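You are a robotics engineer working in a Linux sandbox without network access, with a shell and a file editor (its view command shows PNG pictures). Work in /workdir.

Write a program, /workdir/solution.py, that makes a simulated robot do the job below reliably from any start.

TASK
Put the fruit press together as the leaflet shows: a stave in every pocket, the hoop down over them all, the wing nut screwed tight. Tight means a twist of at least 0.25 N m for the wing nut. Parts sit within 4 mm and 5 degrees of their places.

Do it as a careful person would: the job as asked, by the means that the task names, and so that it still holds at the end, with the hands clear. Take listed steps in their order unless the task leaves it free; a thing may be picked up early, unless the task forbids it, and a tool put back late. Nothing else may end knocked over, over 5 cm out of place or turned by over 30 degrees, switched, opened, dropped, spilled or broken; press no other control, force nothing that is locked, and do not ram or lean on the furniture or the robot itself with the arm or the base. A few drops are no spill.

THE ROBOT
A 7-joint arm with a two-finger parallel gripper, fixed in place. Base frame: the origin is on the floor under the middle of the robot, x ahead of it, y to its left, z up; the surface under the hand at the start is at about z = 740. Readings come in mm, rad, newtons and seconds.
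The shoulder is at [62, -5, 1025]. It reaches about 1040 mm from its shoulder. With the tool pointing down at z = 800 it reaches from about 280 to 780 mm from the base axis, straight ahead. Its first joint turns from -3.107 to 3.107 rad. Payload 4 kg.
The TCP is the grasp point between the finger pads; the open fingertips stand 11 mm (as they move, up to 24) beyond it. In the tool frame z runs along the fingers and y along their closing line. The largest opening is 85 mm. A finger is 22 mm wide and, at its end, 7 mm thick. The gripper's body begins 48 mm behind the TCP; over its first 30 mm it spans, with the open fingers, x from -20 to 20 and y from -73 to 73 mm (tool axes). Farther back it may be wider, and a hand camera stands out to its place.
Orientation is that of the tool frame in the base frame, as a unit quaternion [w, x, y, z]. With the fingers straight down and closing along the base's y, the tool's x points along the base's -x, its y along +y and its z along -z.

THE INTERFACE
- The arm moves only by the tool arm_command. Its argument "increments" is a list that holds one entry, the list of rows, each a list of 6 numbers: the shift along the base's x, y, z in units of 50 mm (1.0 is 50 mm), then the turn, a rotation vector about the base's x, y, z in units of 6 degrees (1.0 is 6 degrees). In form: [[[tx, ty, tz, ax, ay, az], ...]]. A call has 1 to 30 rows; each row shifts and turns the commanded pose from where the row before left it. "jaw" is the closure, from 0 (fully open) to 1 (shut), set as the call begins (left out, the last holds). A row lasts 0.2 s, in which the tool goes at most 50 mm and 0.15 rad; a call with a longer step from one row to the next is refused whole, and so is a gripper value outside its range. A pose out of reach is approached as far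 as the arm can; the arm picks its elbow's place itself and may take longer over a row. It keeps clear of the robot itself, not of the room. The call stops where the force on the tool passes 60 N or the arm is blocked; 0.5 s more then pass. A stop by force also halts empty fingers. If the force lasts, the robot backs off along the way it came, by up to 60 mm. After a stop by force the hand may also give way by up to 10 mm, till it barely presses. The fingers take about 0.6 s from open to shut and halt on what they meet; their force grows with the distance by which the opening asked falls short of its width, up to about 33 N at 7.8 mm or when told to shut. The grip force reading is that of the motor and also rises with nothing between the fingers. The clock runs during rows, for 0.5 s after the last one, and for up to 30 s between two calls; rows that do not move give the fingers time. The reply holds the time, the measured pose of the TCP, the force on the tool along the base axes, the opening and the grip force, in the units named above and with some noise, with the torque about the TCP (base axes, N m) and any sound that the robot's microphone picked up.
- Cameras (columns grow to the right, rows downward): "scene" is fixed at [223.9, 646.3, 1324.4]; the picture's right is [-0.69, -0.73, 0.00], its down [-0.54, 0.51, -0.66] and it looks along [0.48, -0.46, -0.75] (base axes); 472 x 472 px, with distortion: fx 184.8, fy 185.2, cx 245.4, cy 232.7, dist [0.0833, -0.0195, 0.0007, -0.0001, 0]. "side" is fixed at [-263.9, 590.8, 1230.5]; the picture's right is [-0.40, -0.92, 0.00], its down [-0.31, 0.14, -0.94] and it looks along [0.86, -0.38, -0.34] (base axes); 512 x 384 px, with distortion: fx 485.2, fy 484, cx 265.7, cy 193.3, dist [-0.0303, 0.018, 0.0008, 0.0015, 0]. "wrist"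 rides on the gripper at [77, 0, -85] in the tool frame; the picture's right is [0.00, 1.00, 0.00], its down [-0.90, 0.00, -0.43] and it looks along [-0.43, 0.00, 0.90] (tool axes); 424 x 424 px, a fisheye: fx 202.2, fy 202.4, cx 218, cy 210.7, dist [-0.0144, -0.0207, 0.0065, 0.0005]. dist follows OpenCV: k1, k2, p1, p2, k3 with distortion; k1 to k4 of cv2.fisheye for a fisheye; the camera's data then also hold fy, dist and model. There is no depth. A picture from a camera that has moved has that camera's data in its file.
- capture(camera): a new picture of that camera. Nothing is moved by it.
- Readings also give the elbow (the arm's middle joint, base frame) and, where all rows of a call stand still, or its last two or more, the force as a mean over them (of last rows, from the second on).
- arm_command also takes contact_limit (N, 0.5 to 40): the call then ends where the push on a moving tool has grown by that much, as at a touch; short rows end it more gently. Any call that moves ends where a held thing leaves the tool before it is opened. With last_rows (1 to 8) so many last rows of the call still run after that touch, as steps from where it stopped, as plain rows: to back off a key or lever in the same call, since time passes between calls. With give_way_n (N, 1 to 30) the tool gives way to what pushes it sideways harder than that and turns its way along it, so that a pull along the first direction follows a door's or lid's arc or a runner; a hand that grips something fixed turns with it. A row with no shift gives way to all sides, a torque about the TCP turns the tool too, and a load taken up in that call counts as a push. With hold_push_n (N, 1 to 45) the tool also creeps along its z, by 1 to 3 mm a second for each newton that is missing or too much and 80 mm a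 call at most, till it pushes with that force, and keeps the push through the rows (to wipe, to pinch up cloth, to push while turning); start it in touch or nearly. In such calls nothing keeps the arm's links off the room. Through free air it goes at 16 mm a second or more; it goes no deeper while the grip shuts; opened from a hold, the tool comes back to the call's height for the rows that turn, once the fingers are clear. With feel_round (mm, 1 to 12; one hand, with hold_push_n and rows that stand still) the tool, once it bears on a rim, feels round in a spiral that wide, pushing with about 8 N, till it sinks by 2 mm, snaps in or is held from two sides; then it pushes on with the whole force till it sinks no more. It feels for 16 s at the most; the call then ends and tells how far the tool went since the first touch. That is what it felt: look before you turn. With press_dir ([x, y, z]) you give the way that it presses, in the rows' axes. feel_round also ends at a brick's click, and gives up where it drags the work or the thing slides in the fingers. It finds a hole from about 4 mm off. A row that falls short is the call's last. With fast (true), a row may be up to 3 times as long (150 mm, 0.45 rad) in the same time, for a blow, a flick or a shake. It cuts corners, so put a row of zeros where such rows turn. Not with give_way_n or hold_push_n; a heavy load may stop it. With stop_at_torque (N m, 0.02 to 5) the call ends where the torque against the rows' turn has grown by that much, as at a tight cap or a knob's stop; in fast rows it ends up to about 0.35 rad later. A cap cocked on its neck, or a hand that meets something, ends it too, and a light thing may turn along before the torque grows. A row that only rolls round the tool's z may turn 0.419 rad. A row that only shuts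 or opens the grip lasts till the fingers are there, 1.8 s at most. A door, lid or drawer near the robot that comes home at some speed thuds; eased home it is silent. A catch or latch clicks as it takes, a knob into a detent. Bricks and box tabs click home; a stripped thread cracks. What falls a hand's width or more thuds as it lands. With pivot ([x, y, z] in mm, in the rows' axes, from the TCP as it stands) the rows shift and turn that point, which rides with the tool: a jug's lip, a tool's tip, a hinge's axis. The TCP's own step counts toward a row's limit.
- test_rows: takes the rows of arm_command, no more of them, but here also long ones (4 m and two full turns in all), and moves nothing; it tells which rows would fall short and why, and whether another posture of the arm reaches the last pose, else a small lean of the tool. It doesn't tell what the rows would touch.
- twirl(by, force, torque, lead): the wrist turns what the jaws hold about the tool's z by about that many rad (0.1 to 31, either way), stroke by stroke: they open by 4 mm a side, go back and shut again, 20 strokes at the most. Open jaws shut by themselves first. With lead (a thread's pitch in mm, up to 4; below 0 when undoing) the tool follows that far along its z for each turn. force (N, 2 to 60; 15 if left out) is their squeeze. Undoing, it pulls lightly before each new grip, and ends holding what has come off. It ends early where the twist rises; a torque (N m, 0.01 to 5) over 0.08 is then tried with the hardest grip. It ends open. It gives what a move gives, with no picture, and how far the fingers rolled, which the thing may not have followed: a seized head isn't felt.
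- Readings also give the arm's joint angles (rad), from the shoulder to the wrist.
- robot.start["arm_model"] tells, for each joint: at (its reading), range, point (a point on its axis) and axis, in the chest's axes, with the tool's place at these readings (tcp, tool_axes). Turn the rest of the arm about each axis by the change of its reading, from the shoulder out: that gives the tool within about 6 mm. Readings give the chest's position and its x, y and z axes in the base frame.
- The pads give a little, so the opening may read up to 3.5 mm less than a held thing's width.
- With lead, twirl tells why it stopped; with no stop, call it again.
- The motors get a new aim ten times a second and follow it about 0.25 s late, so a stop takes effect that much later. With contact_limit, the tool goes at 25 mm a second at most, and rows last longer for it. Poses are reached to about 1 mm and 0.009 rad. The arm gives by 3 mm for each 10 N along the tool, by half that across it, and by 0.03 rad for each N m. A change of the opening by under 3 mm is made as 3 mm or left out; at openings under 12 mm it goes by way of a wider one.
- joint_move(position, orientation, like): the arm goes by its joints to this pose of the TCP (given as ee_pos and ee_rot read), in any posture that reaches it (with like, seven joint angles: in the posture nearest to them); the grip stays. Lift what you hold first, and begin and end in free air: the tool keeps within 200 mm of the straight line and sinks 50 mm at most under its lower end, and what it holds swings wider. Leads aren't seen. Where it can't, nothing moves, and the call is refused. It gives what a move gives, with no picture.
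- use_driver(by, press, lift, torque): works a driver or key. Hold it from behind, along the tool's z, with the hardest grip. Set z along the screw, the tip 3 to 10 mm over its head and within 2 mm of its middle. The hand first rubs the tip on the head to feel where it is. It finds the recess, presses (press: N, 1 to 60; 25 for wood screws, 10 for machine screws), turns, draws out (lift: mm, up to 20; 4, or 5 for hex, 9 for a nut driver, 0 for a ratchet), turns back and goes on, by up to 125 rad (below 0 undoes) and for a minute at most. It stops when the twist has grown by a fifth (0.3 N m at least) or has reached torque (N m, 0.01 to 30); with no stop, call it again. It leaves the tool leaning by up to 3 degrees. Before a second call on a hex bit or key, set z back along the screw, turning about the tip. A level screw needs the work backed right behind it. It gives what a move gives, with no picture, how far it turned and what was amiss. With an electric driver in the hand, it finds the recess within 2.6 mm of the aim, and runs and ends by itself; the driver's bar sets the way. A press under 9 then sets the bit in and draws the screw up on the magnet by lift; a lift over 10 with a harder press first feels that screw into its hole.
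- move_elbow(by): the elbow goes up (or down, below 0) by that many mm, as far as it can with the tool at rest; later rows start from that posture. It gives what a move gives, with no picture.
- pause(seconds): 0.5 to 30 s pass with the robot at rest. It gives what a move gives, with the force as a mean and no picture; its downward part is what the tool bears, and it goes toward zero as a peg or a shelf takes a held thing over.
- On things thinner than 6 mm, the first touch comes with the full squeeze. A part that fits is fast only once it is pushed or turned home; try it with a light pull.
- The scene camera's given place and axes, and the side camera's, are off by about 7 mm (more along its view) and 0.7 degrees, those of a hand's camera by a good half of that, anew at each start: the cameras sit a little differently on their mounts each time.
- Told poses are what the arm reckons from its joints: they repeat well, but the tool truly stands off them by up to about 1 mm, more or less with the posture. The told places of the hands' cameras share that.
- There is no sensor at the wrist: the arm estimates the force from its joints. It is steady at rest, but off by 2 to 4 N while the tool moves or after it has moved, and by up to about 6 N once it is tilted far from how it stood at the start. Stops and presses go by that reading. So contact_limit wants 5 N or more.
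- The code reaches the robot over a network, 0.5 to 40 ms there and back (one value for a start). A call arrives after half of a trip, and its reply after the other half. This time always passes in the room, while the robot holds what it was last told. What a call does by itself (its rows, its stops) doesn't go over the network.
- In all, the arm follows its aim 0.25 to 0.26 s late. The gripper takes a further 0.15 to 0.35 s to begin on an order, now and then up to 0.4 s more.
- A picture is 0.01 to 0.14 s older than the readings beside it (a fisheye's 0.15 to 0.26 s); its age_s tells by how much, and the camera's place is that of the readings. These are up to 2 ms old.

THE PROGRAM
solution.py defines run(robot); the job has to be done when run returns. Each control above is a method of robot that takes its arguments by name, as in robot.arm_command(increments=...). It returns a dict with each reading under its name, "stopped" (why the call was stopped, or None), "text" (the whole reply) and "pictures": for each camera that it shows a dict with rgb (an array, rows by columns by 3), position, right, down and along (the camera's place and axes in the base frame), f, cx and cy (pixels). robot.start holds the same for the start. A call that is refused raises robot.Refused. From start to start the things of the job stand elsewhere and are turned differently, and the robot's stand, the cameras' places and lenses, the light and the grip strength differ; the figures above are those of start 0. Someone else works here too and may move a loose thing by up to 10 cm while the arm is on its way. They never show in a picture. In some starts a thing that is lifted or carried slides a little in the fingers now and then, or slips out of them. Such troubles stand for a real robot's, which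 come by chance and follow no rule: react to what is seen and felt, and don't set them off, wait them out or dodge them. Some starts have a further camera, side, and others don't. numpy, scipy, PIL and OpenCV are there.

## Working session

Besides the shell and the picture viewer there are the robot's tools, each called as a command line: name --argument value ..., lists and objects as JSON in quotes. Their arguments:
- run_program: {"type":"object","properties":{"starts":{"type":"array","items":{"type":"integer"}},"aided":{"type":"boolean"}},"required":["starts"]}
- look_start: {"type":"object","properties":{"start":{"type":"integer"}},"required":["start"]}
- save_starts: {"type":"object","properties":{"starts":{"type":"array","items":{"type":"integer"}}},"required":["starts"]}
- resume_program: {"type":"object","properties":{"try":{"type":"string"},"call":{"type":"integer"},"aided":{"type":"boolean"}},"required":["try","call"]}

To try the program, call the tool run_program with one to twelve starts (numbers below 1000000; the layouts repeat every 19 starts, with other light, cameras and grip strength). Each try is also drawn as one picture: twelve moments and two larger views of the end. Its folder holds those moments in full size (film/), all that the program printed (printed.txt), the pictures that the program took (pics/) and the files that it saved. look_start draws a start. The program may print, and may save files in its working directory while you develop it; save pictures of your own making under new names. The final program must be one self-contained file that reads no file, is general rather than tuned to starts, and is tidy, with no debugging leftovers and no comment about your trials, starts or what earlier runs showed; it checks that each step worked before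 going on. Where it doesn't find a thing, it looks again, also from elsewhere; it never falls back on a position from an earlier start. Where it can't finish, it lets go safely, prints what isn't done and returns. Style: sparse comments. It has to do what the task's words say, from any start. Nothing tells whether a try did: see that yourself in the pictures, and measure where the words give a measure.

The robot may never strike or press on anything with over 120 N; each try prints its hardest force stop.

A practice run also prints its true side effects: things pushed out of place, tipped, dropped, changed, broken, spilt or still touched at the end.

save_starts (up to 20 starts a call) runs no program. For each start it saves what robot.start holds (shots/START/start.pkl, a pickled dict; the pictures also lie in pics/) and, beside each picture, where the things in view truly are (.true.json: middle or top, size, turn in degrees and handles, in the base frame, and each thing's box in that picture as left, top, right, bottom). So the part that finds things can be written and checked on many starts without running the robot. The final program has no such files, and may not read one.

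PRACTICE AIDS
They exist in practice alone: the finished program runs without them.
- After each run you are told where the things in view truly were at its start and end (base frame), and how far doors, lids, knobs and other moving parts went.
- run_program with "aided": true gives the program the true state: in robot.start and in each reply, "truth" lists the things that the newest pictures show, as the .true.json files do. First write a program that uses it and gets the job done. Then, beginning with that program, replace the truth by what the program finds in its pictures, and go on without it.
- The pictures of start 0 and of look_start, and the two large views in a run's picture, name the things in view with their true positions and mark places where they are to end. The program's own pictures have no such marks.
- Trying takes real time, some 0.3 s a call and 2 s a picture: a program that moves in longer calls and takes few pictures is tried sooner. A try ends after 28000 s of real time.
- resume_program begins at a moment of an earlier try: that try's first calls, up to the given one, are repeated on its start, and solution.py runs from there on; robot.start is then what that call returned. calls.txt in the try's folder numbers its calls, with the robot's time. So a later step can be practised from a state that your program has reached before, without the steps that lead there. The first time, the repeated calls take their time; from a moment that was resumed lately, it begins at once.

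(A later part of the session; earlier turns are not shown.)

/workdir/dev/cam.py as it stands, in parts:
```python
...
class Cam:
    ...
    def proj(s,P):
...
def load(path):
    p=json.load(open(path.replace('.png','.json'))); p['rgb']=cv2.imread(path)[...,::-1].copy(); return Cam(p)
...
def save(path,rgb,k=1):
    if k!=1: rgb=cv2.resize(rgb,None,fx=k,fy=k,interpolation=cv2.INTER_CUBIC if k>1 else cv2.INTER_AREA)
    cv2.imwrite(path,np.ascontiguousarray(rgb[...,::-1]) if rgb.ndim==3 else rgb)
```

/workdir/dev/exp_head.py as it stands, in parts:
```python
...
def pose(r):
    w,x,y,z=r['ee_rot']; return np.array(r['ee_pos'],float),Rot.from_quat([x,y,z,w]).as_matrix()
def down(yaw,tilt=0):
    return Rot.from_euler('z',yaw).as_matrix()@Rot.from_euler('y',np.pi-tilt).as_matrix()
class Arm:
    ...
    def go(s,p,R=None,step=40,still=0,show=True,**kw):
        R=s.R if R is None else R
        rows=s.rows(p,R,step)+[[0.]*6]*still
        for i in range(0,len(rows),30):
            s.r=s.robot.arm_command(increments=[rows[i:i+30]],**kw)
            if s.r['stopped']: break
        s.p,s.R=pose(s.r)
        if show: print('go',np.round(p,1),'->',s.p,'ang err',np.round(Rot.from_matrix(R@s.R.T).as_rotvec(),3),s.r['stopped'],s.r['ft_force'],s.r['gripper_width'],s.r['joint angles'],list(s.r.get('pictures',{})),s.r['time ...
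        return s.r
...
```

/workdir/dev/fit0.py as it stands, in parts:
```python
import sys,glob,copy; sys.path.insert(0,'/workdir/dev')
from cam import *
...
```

View /workdir/v/t.png

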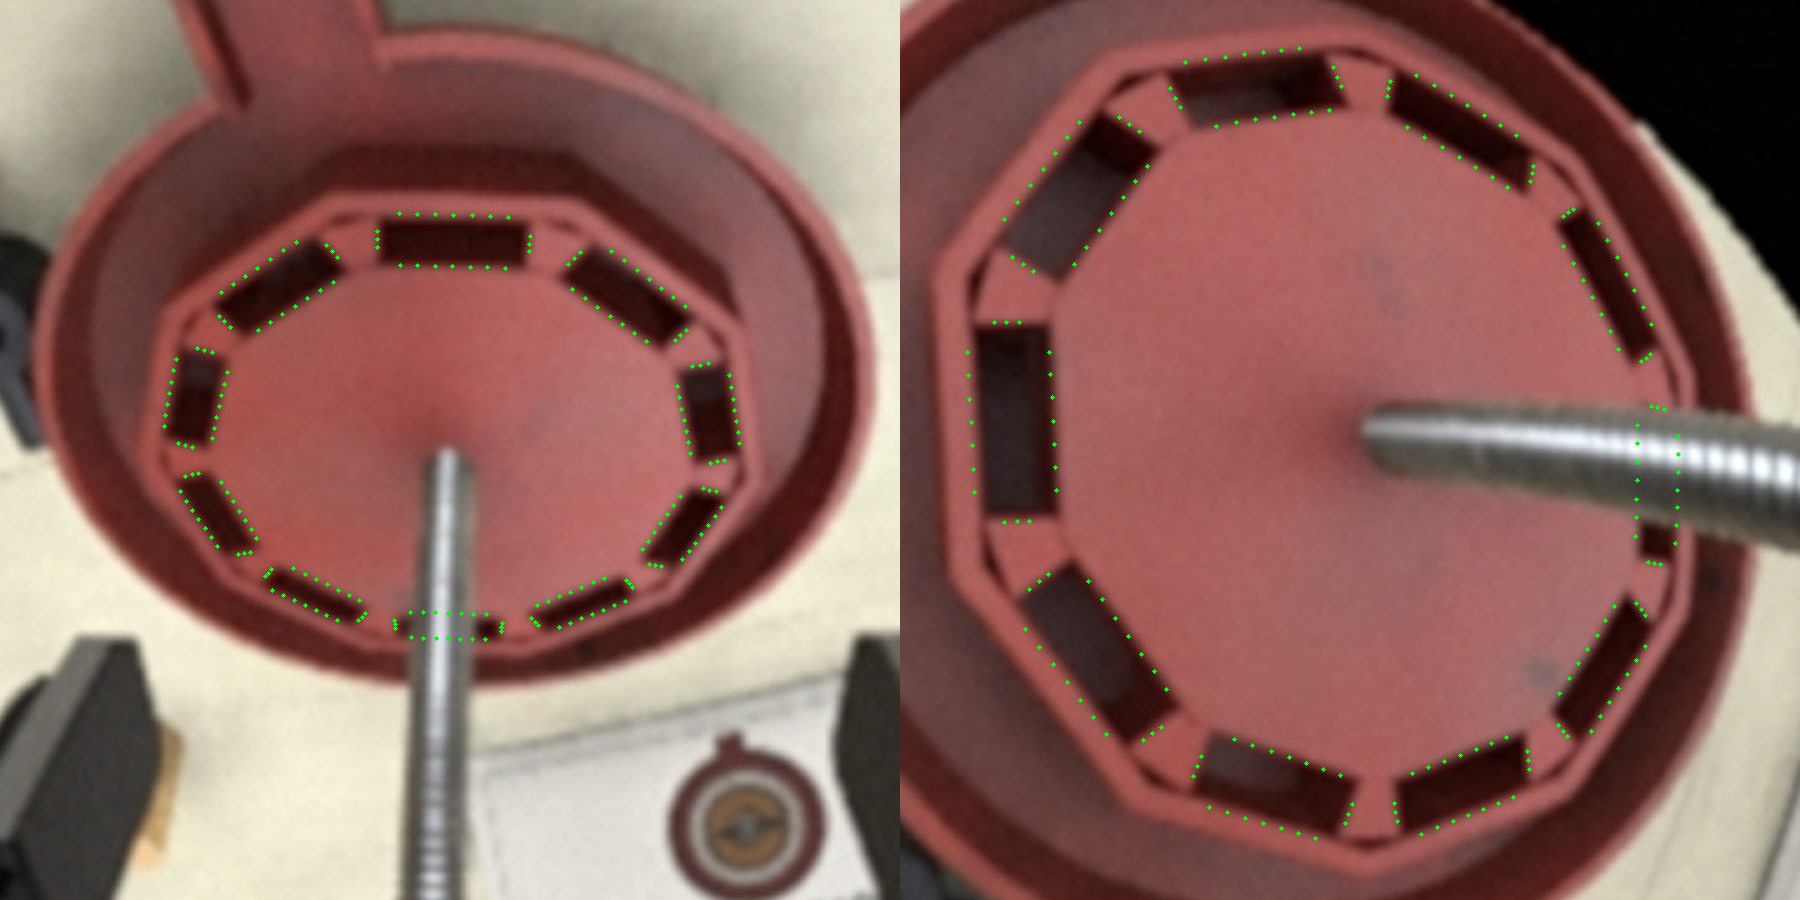

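```bash
cd /workdir; cat > dev/lay.py <<'E'
import sys,pickle; sys.path.insert(0,'/workdir/dev')
from cam import *
np.set_printoptions(suppress=True,precision=1,linewidth=200)
def grid(c,xs,ys,z):
    X,Y=np.meshgrid(xs,ys); P=np.stack([X,Y,np.full_like(X,z)],-1); uv=c.proj(P).astype(np.float32)
    q=(P-c.p)@c.M.T; cosang=q[...,2]/np.linalg.norm(q,axis=-1)
    h,w=c.rgb.shape[:2]; ok=(uv[...,0]>0)&(uv[...,1]>0)&(uv[...,0]<w-1)&(uv[...,1]<h-1)&(cosang>(.5 if c.fish else .55))
    return cv2.remap(c.rgb,uv[...,0],uv[...,1],cv2.INTER_LINEAR),ok
xs=np.arange(0,1300,4.);ys=np.arange(-900,1000,4.)
tiles=[];out={}
for i in range(19):
    s=pickle.load(open(f'shots/{i}/start.pkl','rb')); tot=0; each=[]
    for n,p in s['pictures'].items():
        c=Cam(p); im,ok=grid(c,xs,ys,785); f=im.astype(np.float32)+8
        red=((f[...,0]/f[...,1]>1.45)&(f[...,2]/f[...,1]>.8)&ok).astype(np.float32)
        yy,xx=np.mgrid[-35:36,-35:36]*4; r=np.hypot(xx,yy); k=(r<92)/(r<92).sum()-.5*((r>112)&(r<140))/((r>112)&(r<140)).sum()
        sc=cv2.filter2D(red,-1,k); j=np.unravel_index(sc.argmax(),sc.shape); each.append((n,int(xs[j[1]]),int(ys[j[0]]),round(float(sc.max()),2))); tot=tot+sc
    j=np.unravel_index(tot.argmax(),tot.shape); B=np.array([xs[j[1]],ys[j[0]]]); out[i]=B
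    print(i,B,'r %d az %d'%(np.hypot(*B),np.degrees(np.arctan2(B[1],B[0]))),each)
    im,ok=grid(Cam(s['pictures']['scene']),xs,ys,740); im[~ok]=0
    px=lambda p:(int(p[0]/4),int((p[1]+900)/4))
    cv2.circle(im,px(B),25,(0,255,0),1); cv2.circle(im,px((0,0)),195,(0,255,255),1); cv2.circle(im,px((0,0)),8,(0,255,255),-1)
    im=im[::-1].copy(); cv2.putText(im,str(i),(5,25),0,.9,(0,255,0),2); tiles.append(im)
pickle.dump(out,open('dev/bases.pkl','wb'))
tiles+=[tiles[0]*0]*2
save('v/t.png',np.vstack([np.hstack(tiles[r*7:r*7+7]) for r in range(3)]),.8)
E
python3 dev/lay.py
```

```text
0 [636. 236.] r 678 az 20 [('scene', 636, 252, 0.92), ('wrist', 628, 236, 0.94), ('side', 668, 224, 0.8)]
1 [620. 248.] r 667 az 21 [('scene', 624, 256, 0.89), ('wrist', 636, 240, 0.93), ('side', 604, 244, 0.82)]
2 [484. 312.] r 575 az 32 [('scene', 496, 312, 0.95), ('wrist', 480, 304, 0.93), ('side', 480, 320, 0.89)]
3 [628. 236.] r 670 az 20 [('scene', 644, 232, 0.85), ('wrist', 628, 236, 0.94), ('side', 608, 224, 0.78)]
4 [488. 304.] r 574 az 31 [('scene', 484, 284, 0.88), ('wrist', 492, 312, 0.93), ('side', 504, 304, 0.83)]
5 [524. 268.] r 588 az 27 [('scene', 520, 272, 0.95), ('wrist', 532, 272, 0.94), ('side', 520, 268, 0.9)]
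6 [624. 304.] r 694 az 25 [('scene', 636, 292, 0.95), ('wrist', 624, 304, 0.95), ('side', 600, 324, 0.89)]
7 [528. 348.] r 632 az 33 [('scene', 524, 360, 0.89), ('wrist', 528, 344, 0.9), ('side', 532, 344, 0.82)]
8 [616.  24.] r 616 az 2 [('scene', 620, 24, 0.95), ('wrist', 616, 20, 0.28), ('side', 604, 28, 0.49)]
9 [ 664. -176.] r 686 az -14 [('scene', 668, -180, 0.89), ('wrist', 664, -176, 0.89), ('side', 656, -152, 0.88)]
10 [600. 348.] r 693 az 30 [('scene', 600, 352, 0.89), ('wrist', 596, 344, 0.94), ('side', 596, 344, 0.88)]
11 [560. 240.] r 609 az 23 [('scene', 564, 228, 0.96), ('wrist', 560, 240, 0.96), ('side', 552, 256, 0.89)]
12 [560. 304.] r 637 az 28 [('scene', 564, 304, 0.94), ('wrist', 564, 308, 0.94), ('side', 508, 316, 0.94)]
13 [572.  68.] r 576 az 6 [('scene', 572, 60, 0.92), ('wrist', 560, 68, 0.83), ('side', 572, 68, 0.83)]
14 [424. 380.] r 569 az 41 [('scene', 432, 380, 0.95), ('wrist', 420, 380, 0.9), ('side', 416, 376, 0.88)]
15 [ 568. -332.] r 657 az -30 [('scene', 572, -340, 0.76), ('wrist', 568, -332, 0.93), ('side', 556, -320, 0.77)]
16 [524. 276.] r 592 az 27 [('scene', 520, 272, 0.92), ('wrist', 516, 276, 0.91), ('side', 536, 272, 0.76)]
17 [624. 308.] r 695 az 26 [('scene', 632, 304, 0.9), ('wrist', 616, 308, 0.95), ('side', 620, 312, 0.9)]
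18 [552.  92.] r 559 az 9 [('scene', 552, 96, 0.94), ('wrist', 552, 76, 0.74), ('side', 548, 108, 0.94)]
```

View /workdir/v/t.png

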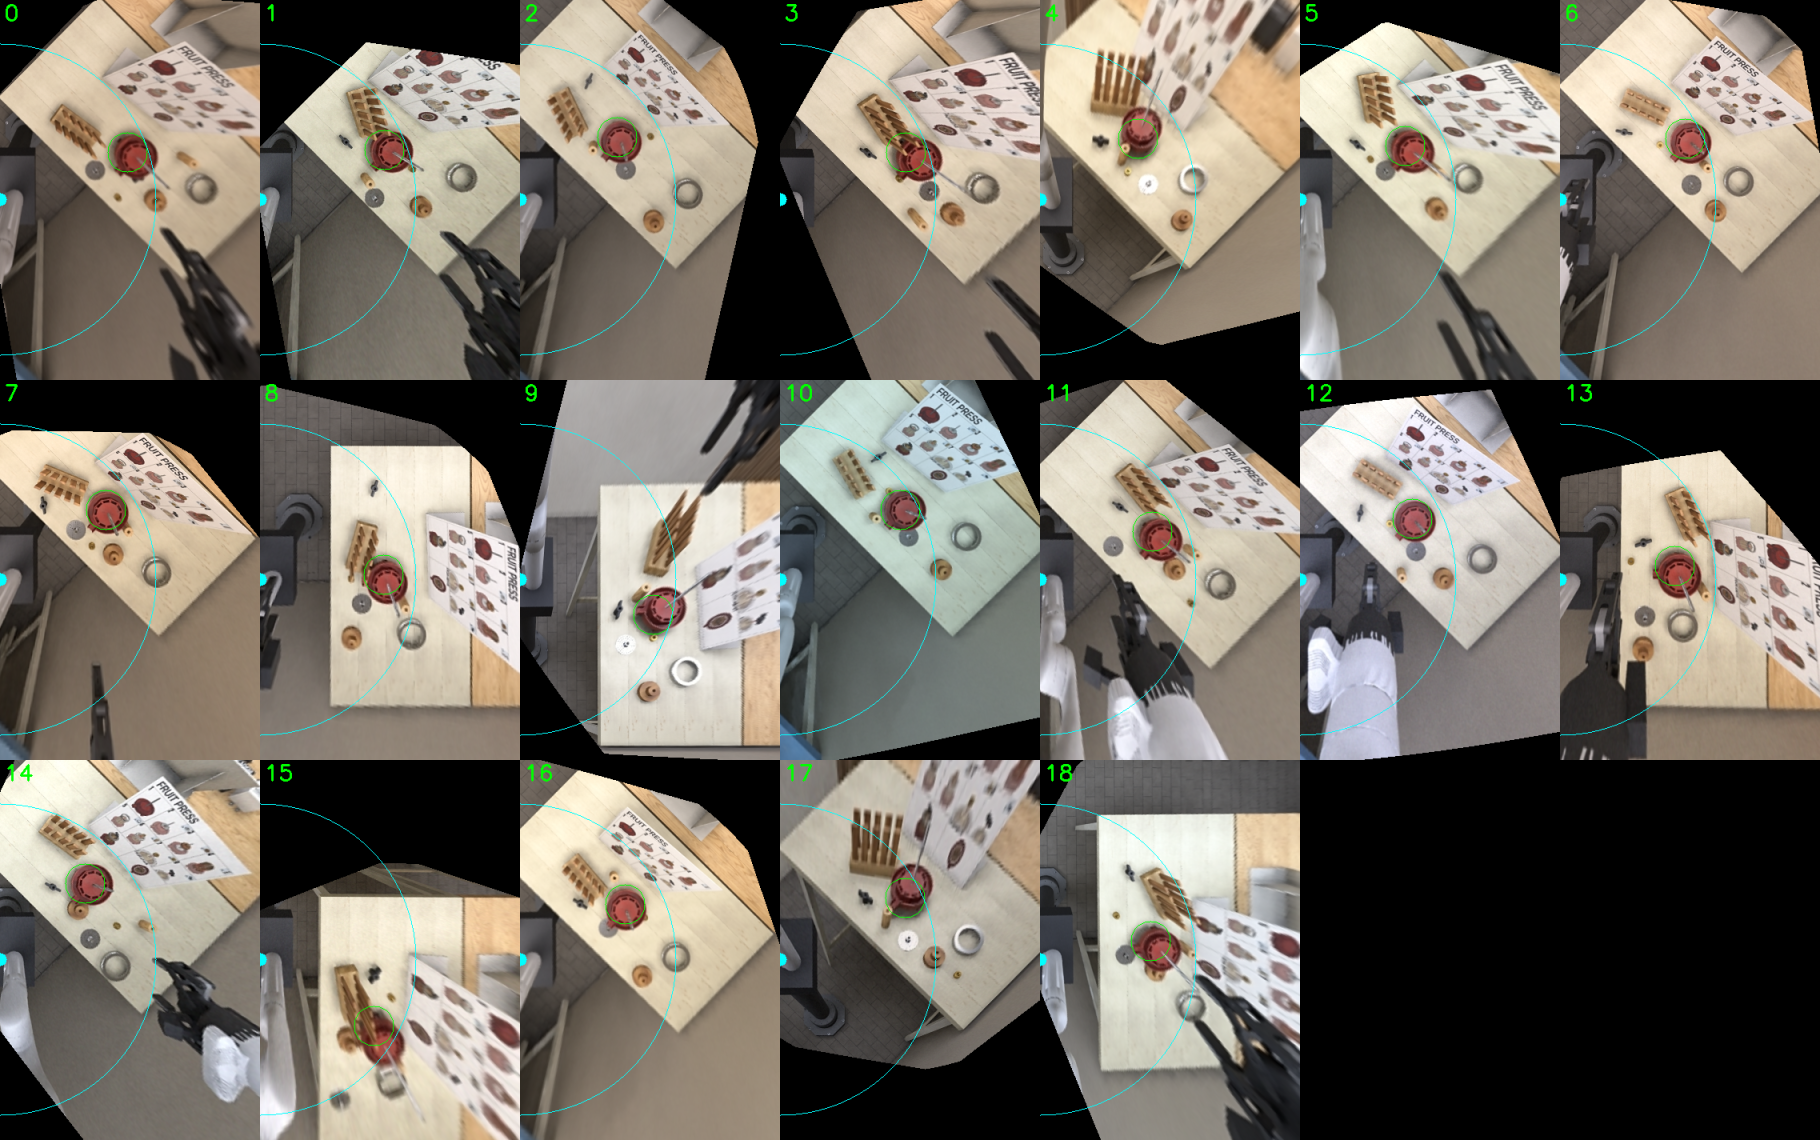

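```bash
cd /workdir; cat dev/exp_head.py > solution.py; cat >> solution.py <<'E'
import time
def run(robot):
    a=Arm(robot); D=np.radians
    def raw(rows,**kw):
        t=time.time()
        r=robot.arm_command(increments=[rows],**kw); print(np.round(np.sum(rows,0)[:3]*50,2),np.round(np.sum(rows,0)[3:]*6,2),r['ee_pos'],r['ee_rot'],r['ft_force'],r['gripper_width'],r['gripper_force'],r['time'],r['stopped'],round(time.time()-t,2)); a.r=r; a.p,a.R=pose(r); return r
    Z=[0.]*6
    a.go([450,150,950],down(D(-20)))
    raw([Z]); raw([Z]*3); raw([Z])
    for i in range(5): raw([[.006,0,0,0,0,0]])
    for i in range(4): raw([[-.01,0,0,0,0,0]])
    for i in range(4): raw([[0,.02,0,0,0,0],Z])
    for i in range(4): raw([[0,0,0,.05,0,0],Z])
    for i in range(3):
        raw([[0,0,-.5,0,0,0]]*2); raw([Z]); raw([[0,0,.5,0,0,0]]*2+[Z]*2)
    for j in (.2,.4,.5,.6,.7,.8,.85,.9,.95,1,.5): raw([Z],jaw=j)
    side=robot.start['pictures']['side']; al=np.array(side['along']); az=np.arctan2(al[1],al[0])
    p=np.array(side['position'])+al*430+[0,0,-40]
    print(p)
    a.go([300,300,1100],down(az))
    a.go(p,down(az))
    for yaw in (az,az-D(90)):
        a.go(p,down(yaw))
        for j in (0,.5,.88):
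            raw([Z],jaw=j); robot.capture(camera='side'); robot.capture(camera='wrist'); print('pic',a.r['ee_pos'],a.r['ee_rot'])
    print(robot.test_rows(increments=[[[10,0,0,0,0,0],[10,0,0,0,0,0]]]))
    r=robot.joint_move(position=[500,100,1000],orientation=[0,1,0,0],like=[.2,.3,0,1.5,0,1.3,0]); print(r['text'])
    raw([Z])
E
```

```text
(no output)
```

run_program --starts '[2]' --aided true

```text
start 2: the program ran to its end; ended at 68 s after 66 calls; force stops 0; side effects: none; picture: runs/003_start2/film.png
truly, at the start (base frame, mm): oak stave middle [181.0, 512.0, 800.0], turned -65.0 degrees; oak stave middle [200.0, 472.0, 800.0], turned -65.0 degrees; oak stave middle [218.0, 433.0, 800.0], turned -65.0 degrees; oak stave middle [237.0, 393.0, 800.0], turned -65.0 degrees; oak stave middle [256.0, 353.0, 800.0], turned -65.0 degrees; oak stave middle [235.0, 538.0, 800.0], turned -65.0 degrees; oak stave middle [254.0, 498.0, 800.0], turned -65.0 degrees; oak stave middle [273.0, 458.0, 800.0], turned -65.0 degrees; oak stave middle [291.0, 418.0, 800.0], turned -65.0 degrees; oak stave middle [310.0, 379.0, 800.0], turned -65.0 degrees; strainer disc middle [522.0, 156.0, 748.0], turned -155.0 degrees; press plate middle [654.0, -94.0, 757.0], turned 18.0 degrees; spacer block middle [363.0, 280.0, 768.0], turned 106.0 degrees; thrust washer middle [646.0, 319.0, 745.0], turned -29.0 degrees; top hoop middle [822.0, 40.0, 748.0], turned 119.0 degrees; wing nut middle [345.0, 598.0, 753.0], turned 66.0 degrees
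truly, at the end (base frame, mm): oak stave middle [181.0, 512.0, 800.0], turned -65.0 degrees; oak stave middle [200.0, 472.0, 800.0], turned -65.0 degrees; oak stave middle [218.0, 433.0, 800.0], turned -65.0 degrees; oak stave middle [237.0, 393.0, 800.0], turned -65.0 degrees; oak stave middle [256.0, 353.0, 800.0], turned -65.0 degrees; oak stave middle [235.0, 538.0, 800.0], turned -65.0 degrees; oak stave middle [254.0, 498.0, 800.0], turned -65.0 degrees; oak stave middle [273.0, 458.0, 800.0], turned -65.0 degrees; oak stave middle [291.0, 418.0, 800.0], turned -65.0 degrees; oak stave middle [310.0, 379.0, 800.0], turned -65.0 degrees; strainer disc middle [522.0, 156.0, 748.0], turned -155.0 degrees; press plate middle [654.0, -94.0, 757.0], turned 18.0 degrees; spacer block middle [363.0, 280.0, 768.0], turned 106.0 degrees; thrust washer middle [646.0, 319.0, 745.0], turned -29.0 degrees; top hoop middle [822.0, 40.0, 748.0], turned 119.0 degrees; wing nut middle [345.0, 598.0, 753.0], turned 66.0 degrees
0, 'foot_top_z': [748.0, 853.0]}, {'name': 'oak stave', 'centre': [218.0, 433.0, 800.0], 'size': [27.0, 10.0, 105.0], 'yaw': -65.0, 'tilt': 0, 'foot_top_z': [748.0, 853.0]}, {'name': 'oak stave', 'centre': [237.0, 393.0, 800.0], 'size': [27.0, 10.0, 105.0], 'yaw': -65.0, 'tilt': 0, 'foot_top_z': [748.0, 853.0]}, {'name': 'oak stave', 'centre': [256.0, 353.0, 800.0], 'size': [27.0, 10.0, 105.0], 'yaw': -65.0, 'tilt': 0, 'foot_top_z': [748.0, 853.0]}, {'name': 'oak stave', 'centre': [235.0, 538.0, 800.0], 'size': [27.0, 10.0, 105.0], 'yaw': -65.0, 'tilt': 0, 'foot_top_z': [748.0, 853.0]}, {'name': 'oak stave', 'centre': [254.0, 498.0, 800.0], 'size': [27.0, 10.0, 105.0], 'yaw': -65.0, 'tilt': 0, 'foot_top_z': [748.0, 853.0]}, {'name': 'oak stave', 'centre':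 [273.0, 458.0, 800.0], 'size': [27.0, 10.0, 105.0], 'yaw': -65.0, 'tilt': 0, 'foot_top_z': [748.0, 853.0]}, {'name': 'oak stave', 'centre': [291.0, 418.0, 800.0], 'size': [27.0, 10.0, 105.0], 'yaw': -65.0, 'tilt': 0, 'foot_top_z': [748.0, 853.0]}, {'name': 'oak stave', 'centre': [310.0, 379.0, 800.0], 'size': [27.0, 10.0, 105.0], 'yaw': -65.0, 'tilt': 0, 'foot_top_z': [748.0, 853.0]}, {'name': 'strainer disc', 'centre': [522.0, 156.0, 748.0], 'size': [100.0, 100.0, 16.0], 'yaw': -155.0, 'tilt': 0, 'foot_top_z': [740.0, 756.0]}, {'name': 'press plate', 'centre': [654.0, -94.0, 757.0], 'size': [100.0, 100.0, 34.0], 'yaw': 18.0, 'tilt': 0, 'foot_top_z': [740.0, 774.0]}, {'name': 'spacer block', 'centre': [363.0, 280.0, 768.0], 'size': [42.0, 42.0, 56.0], 'yaw': 106.0, 'tilt': 0, 'foot_top_z': [740.0, 796.0]}, {'name': 'thrust washer', 'centre': [646.0, 319.0, 745.0], 'size': [32.0, 32.0, 10.0], 'yaw': -29.0, 'tilt': 0, 'foot_top_z': [740.0, 750.0]}, {'name': 'top hoop', 'centre': [822.0, 40.0, 748.0], 'size': [140.0, 140.0, 17.0], 'yaw': 119.0, 'tilt': 0, 'foot_top_z': [740.0, 757.0]}, {'name': 'wing nut', 'centre': [345.0, 598.0, 753.0], 'size': [84.0, 30.0, 26.0], 'yaw': 66.0, 'tilt': 0, 'foot_top_z': [740.0, 766.0]}], 'pictures': {}}
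time: 66.8
ee_pos: [499.8, 99.8, 999.8]
ee_rot: [0.001, 1.0, 0.001, 0.001]
ft_force: [0.8, 0.5, 1.1]
moment: [-0.12, 0.31, -0.07]
gripper_width: 10.0
gripper_force: 0.0
joint angles: [0.326, 0.375, 0.15, 1.545, -0.058, 1.225, -0.164]
elbow: [209.0, 44.0, 1416.1]
chest position: [-0.3, 0.0, 1024.8]
chest axes: [[1.0, -0.0001, 0.0], [0.0001, 1.0, 0.0], [0.0, 0.0, 1.0]]
[0. 0. 0.] [0. 0. 0.] [499.8, 99.7, 999.8] [0.001, 1.0, 0.002, 0.001] [0.8, 0.6, 1.0] 10.0 0.0 67.5 None 0.64
```

```bash
cd /workdir/runs/003_start2; cut -c1-190 printed.txt | sed 's/\[0\. 0\. 0\.\]/0/g' | head -60; ls pics/*png; cd /workdir; python3 - <<'E'
import sys,glob; sys.path.insert(0,'/workdir/dev')
from cam import *
fs=sorted(glob.glob('runs/003_start2/pics/*side.png'))[1:]
ims=[cv2.imread(f) for f in fs]
cv2.imwrite('v/t.png',np.vstack([np.hstack(ims[:3]),np.hstack(ims[3:])]))
E
```

```text
go [450 150 950] -> [448.7 151.3 949.8] ang err [-0.004  0.001 -0.001] None [-0.5, 0.8, -0.8] 85.2 [0.724, 0.372, 0.489, 1.765, -0.201, 1.051, 2.628] [] 3.9
0 0 [449.7, 150.3, 949.8] [0.0, 0.173, 0.985, 0.002] [0.5, -0.3, -0.5] 85.2 0.0 5.4 None 0.73
0 0 [449.6, 150.4, 949.8] [0.0, 0.173, 0.985, 0.002] [0.6, -0.3, -0.3] 85.2 0.1 6.6 None 0.92
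0 0 [449.6, 150.4, 949.8] [0.0, 0.173, 0.985, 0.002] [0.4, -0.4, -0.5] 85.2 0.0 7.3 None 0.4
[0.3 0.  0. ] 0 [449.6, 150.4, 949.8] [0.0, 0.173, 0.985, 0.002] [0.6, -0.4, -0.4] 85.2 0.1 8.0 None 0.37
[0.3 0.  0. ] 0 [449.6, 150.4, 949.8] [0.0, 0.173, 0.985, 0.002] [0.6, -0.4, -0.4] 85.2 0.0 8.8 None 0.43
[0.3 0.  0. ] 0 [449.6, 150.4, 949.8] [0.0, 0.173, 0.985, 0.002] [0.6, -0.4, -0.6] 85.2 0.0 9.5 None 0.37
[0.3 0.  0. ] 0 [450.2, 150.1, 949.0] [0.0, 0.174, 0.985, 0.002] [0.3, -0.2, 0.4] 85.2 0.0 10.2 None 0.34
[0.3 0.  0. ] 0 [450.2, 150.5, 949.4] [0.0, 0.173, 0.985, 0.002] [0.2, -0.3, 0.3] 85.2 0.0 11.0 None 0.35
[-0.5  0.   0. ] 0 [450.2, 150.4, 949.4] [0.0, 0.173, 0.985, 0.002] [0.1, -0.3, 0.2] 85.2 0.0 11.7 None 0.72
[-0.5  0.   0. ] 0 [450.1, 150.5, 949.4] [0.0, 0.173, 0.985, 0.002] [0.2, -0.2, 0.2] 85.2 0.0 12.5 None 0.46
[-0.5  0.   0. ] 0 [449.2, 151.0, 949.3] [0.0, 0.173, 0.985, 0.002] [-0.8, -1.1, 0.5] 85.2 0.1 13.2 None 0.45
[-0.5  0.   0. ] 0 [448.5, 150.2, 949.4] [0.0, 0.173, 0.985, 0.002] [0.7, -1.2, 0.6] 85.2 0.1 13.9 None 0.42
[0. 1. 0.] 0 [448.6, 151.6, 949.4] [0.0, 0.173, 0.985, 0.002] [-0.1, -1.3, 0.3] 85.2 0.1 14.9 None 0.47
[0. 1. 0.] 0 [449.2, 152.4, 949.2] [0.0, 0.173, 0.985, 0.002] [-0.1, -0.1, 1.1] 85.2 0.0 15.8 None 0.5
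[0. 1. 0.] 0 [449.0, 153.9, 949.4] [0.0, 0.173, 0.985, 0.002] [-0.7, -1.1, 0.9] 85.2 0.1 16.8 None 0.5
[0. 1. 0.] 0 [449.0, 153.8, 949.3] [0.0, 0.173, 0.985, 0.002] [-0.6, -1.2, 0.9] 85.2 0.1 17.7 None 0.82
0 [0.3 0.  0. ] [449.0, 153.8, 949.4] [0.0, 0.173, 0.985, 0.002] [-0.7, -1.1, 1.0] 85.2 0.1 18.6 None 0.44
0 [0.3 0.  0. ] [449.1, 154.4, 949.2] [-0.001, 0.173, 0.985, 0.007] [0.5, -0.4, 0.5] 85.2 0.0 19.6 None 0.42
0 [0.3 0.  0. ] [449.1, 154.4, 949.3] [-0.001, 0.173, 0.985, 0.007] [0.6, -0.2, 0.7] 85.2 0.2 20.5 None 0.44
0 [0.3 0.  0. ] [449.1, 154.4, 949.2] [-0.001, 0.173, 0.985, 0.007] [0.6, -0.4, 0.7] 85.2 0.0 21.5 None 0.42
[  0.   0. -50.] 0 [448.5, 153.9, 899.0] [-0.001, 0.174, 0.985, 0.01] [-0.6, -0.8, 1.9] 85.2 0.0 22.4 None 0.48
0 0 [448.6, 153.7, 899.6] [0.0, 0.173, 0.985, 0.011] [-0.5, -0.6, 2.1] 85.2 0.0 23.1 None 0.53
[ 0.  0. 50.] 0 [448.2, 154.5, 949.0] [0.0, 0.173, 0.985, 0.011] [-0.1, -0.7, 0.4] 85.2 0.1 24.5 None 0.59
[  0.   0. -50.] 0 [448.8, 154.8, 898.8] [-0.001, 0.173, 0.985, 0.01] [0.4, 0.9, 0.1] 85.2 0.1 25.4 None 0.47
0 0 [448.6, 154.7, 899.3] [0.0, 0.173, 0.985, 0.011] [0.3, 1.1, 0.0] 85.2 0.1 26.1 None 0.36
[ 0.  0. 50.] 0 [448.8, 154.1, 949.4] [0.0, 0.173, 0.985, 0.011] [0.7, -0.1, -0.4] 85.2 0.1 27.5 None 0.61
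[  0.   0. -50.] 0 [449.2, 154.1, 899.0] [-0.001, 0.174, 0.985, 0.01] [-0.3, -0.7, 1.3] 85.2 0.1 28.4 None 0.6
0 0 [449.1, 154.1, 899.4] [0.0, 0.173, 0.985, 0.011] [-0.3, -0.7, 1.2] 85.2 0.0 29.2 None 0.34
[ 0.  0. 50.] 0 [448.6, 154.3, 949.5] [0.0, 0.173, 0.985, 0.011] [0.4, -0.6, -1.2] 85.2 0.1 30.5 None 0.6
0 0 [448.6, 154.3, 949.4] [0.0, 0.173, 0.985, 0.011] [0.3, -0.5, -1.2] 68.0 0.1 31.6 None 0.48
0 0 [448.6, 154.3, 949.4] [0.0, 0.173, 0.985, 0.011] [0.5, -0.6, -1.3] 51.1 0.0 32.8 None 0.48
0 0 [448.6, 154.3, 949.4] [0.0, 0.173, 0.985, 0.011] [0.5, -0.5, -1.2] 42.0 0.1 33.9 None 0.66
0 0 [448.6, 154.3, 949.4] [0.0, 0.173, 0.985, 0.011] [0.4, -0.7, -1.2] 34.0 0.1 35.1 None 0.47
0 0 [448.6, 154.3, 949.4] [0.0, 0.173, 0.985, 0.011] [0.4, -0.5, -1.2] 25.2 0.1 36.2 None 0.5
0 0 [448.6, 154.3, 949.4] [0.0, 0.173, 0.985, 0.011] [0.5, -0.5, -1.3] 17.2 0.0 37.1 None 0.41
0 0 [448.6, 154.3, 949.4] [0.0, 0.173, 0.985, 0.011] [0.4, -0.5, -1.2] 13.2 0.0 38.3 None 0.46
0 0 [448.6, 154.3, 949.4] [0.0, 0.173, 0.985, 0.011] [0.4, -0.6, -1.2] 8.4 0.1 39.4 None 0.63
0 0 [448.6, 154.3, 949.4] [0.0, 0.173, 0.985, 0.011] [0.4, -0.6, -1.2] 4.8 0.1 41.0 None 0.64
0 0 [448.6, 154.3, 949.4] [0.0, 0.173, 0.985, 0.011] [0.3, -0.3, -1.3] 0.0 20.4 41.9 None 0.43
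0 0 [448.6, 154.3, 949.4] [0.0, 0.173, 0.985, 0.011] [0.2, -0.6, -1.3] 42.8 0.0 43.2 None 0.56
[ -23.073  406.089 1055.439]
go [ 300  300 1100] -> [ 301.4  299.9 1099.2] ang err [-0.    -0.     0.001] None [0.7, -2.1, -0.1] 42.8 [1.189, 0.171, 0.368, 1.506, -0.061, 1.475, 2.122] [] 45.9
go [ -23.1  406.1 1055.4] -> [ -24.   405.6 1055.1] ang err [-0.    -0.     0.001] None [0.3, -0.1, -0.4] 42.8 [1.567, 0.272, -0.274, 1.522, 0.075, 1.358, 1.093] [] 49.1
go [ -23.1  406.1 1055.4] -> [ -23.8  407.3 1056. ] ang err [-0.    -0.002  0.003] None [0.3, -0.2, 0.2] 42.8 [1.566, 0.276, -0.272, 1.515, 0.073, 1.361, 1.096] [] 50.6
0 0 [-23.5, 406.9, 1055.8] [-0.001, 0.101, 0.995, 0.0] [0.9, -0.2, -0.7] 85.2 0.2 52.5 None 0.83
pic [-23.5, 406.9, 1055.8] [-0.001, 0.101, 0.995, 0.0]
0 0 [-23.5, 406.9, 1055.8] [-0.001, 0.101, 0.995, 0.0] [0.9, -0.1, -0.8] 42.4 0.1 53.9 None 0.63
pic [-23.5, 406.9, 1055.8] [-0.001, 0.101, 0.995, 0.0]
0 0 [-23.5, 406.9, 1055.8] [-0.001, 0.101, 0.995, 0.0] [1.0, -0.2, -0.8] 10.4 0.1 55.3 None 0.72
pic [-23.5, 406.9, 1055.8] [-0.001, 0.101, 0.995, 0.0]
go [ -23.1  406.1 1055.4] -> [ -23.7  405.5 1056. ] ang err [-0.    -0.003  0.003] None [-0.4, 0.0, 0.2] 10.4 [1.639, 0.264, -0.171, 1.524, 0.042, 1.358, -0.445] [] 58.7
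0 0 [-23.7, 405.6, 1055.9] [-0.001, 0.775, 0.633, -0.001] [-0.4, 0.1, 0.2] 85.2 0.1 60.0 None 0.9
pic [-23.7, 405.6, 1055.9] [-0.001, 0.775, 0.633, -0.001]
0 0 [-23.8, 405.5, 1056.0] [-0.001, 0.775, 0.633, -0.001] [-0.3, 0.2, 0.2] 42.8 0.1 61.5 None 0.63
pic [-23.8, 405.5, 1056.0] [-0.001, 0.775, 0.633, -0.001]
0 0 [-23.7, 405.6, 1056.0] [-0.001, 0.775, 0.633, -0.001] [-0.3, 0.1, 0.2] 10.0 0.0 62.7 None 0.56
pic [-23.7, 405.6, 1056.0] [-0.001, 0.775, 0.633, -0.001]
{'stopped': None, 'text': 'would fall short: row 2 (row 2: joint 4, 6 at its end (1 is at the shoulder); short by 406.0 mm and 0.0 rad; no clear posture reaches the last pose from here)', 'w
time: 66.8
pics/000_scene.png
pics/000_side.png
pics/000_wrist.png
pics/055_side.png
pics/056_wrist.png
pics/058_side.png
pics/059_wrist.png
pics/061_side.png
pics/062_wrist.png
pics/066_side.png
pics/067_wrist.png
pics/069_side.png
pics/070_wrist.png
pics/072_side.png
pics/073_wrist.png
```

View /workdir/v/t.png

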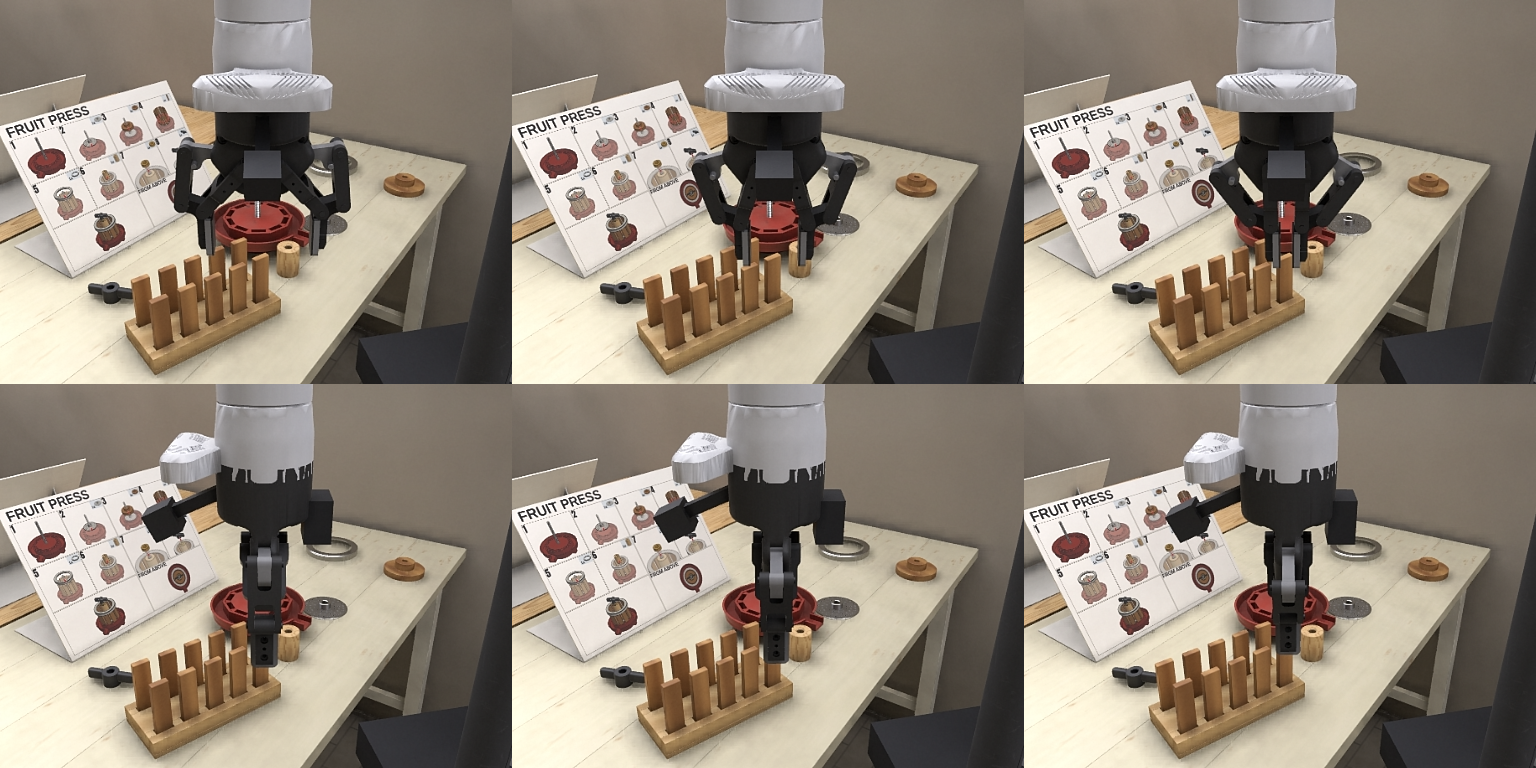

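```bash
cd /workdir; python3 - <<'E'
import sys,glob; sys.path.insert(0,'/workdir/dev')
from cam import *
from scipy.spatial.transform import Rotation as Rot
def view(n,p,q,ax,off=0):
    c=load('runs/003_start2/pics/%03d_side.png'%n); R=Rot.from_quat(q[1:]+q[:1]).as_matrix()
    a=np.arange(-120,120,.4); z=np.arange(-210,40,.4); A,Z=np.meshgrid(a,z)
    P=np.array(p)+A[...,None]*R[:,ax]+Z[...,None]*R[:,2]+off*R[:,1-ax]
    uv=c.proj(P).astype(np.float32); im=cv2.remap(c.rgb,uv[...,0],uv[...,1],cv2.INTER_CUBIC)
    im=(255*(im/255)**.55).astype(np.uint8)
    for k in range(-200,121,20):
        col=(255,0,0) if k==0 else (0,200,0)
        o=im.copy(); cv2.line(o,(int((k+120)/.4),0),(int((k+120)/.4),999),col,1); cv2.line(o,(0,int((k+210)/.4)),(999,int((k+210)/.4)),col,1); im=cv2.addWeighted(im,.6,o,.4,0)
    return im
A=([-23.5, 406.9, 1055.8],[-0.001, 0.101, 0.995, 0.0]);B=([-23.7, 405.6, 1055.9],[-0.001, 0.775, 0.633, -0.001])
save('v/t.png',np.hstack([view(55,*A,1),view(61,*A,1),view(72,*B,0)]))
E
```

```text
(no output)
```

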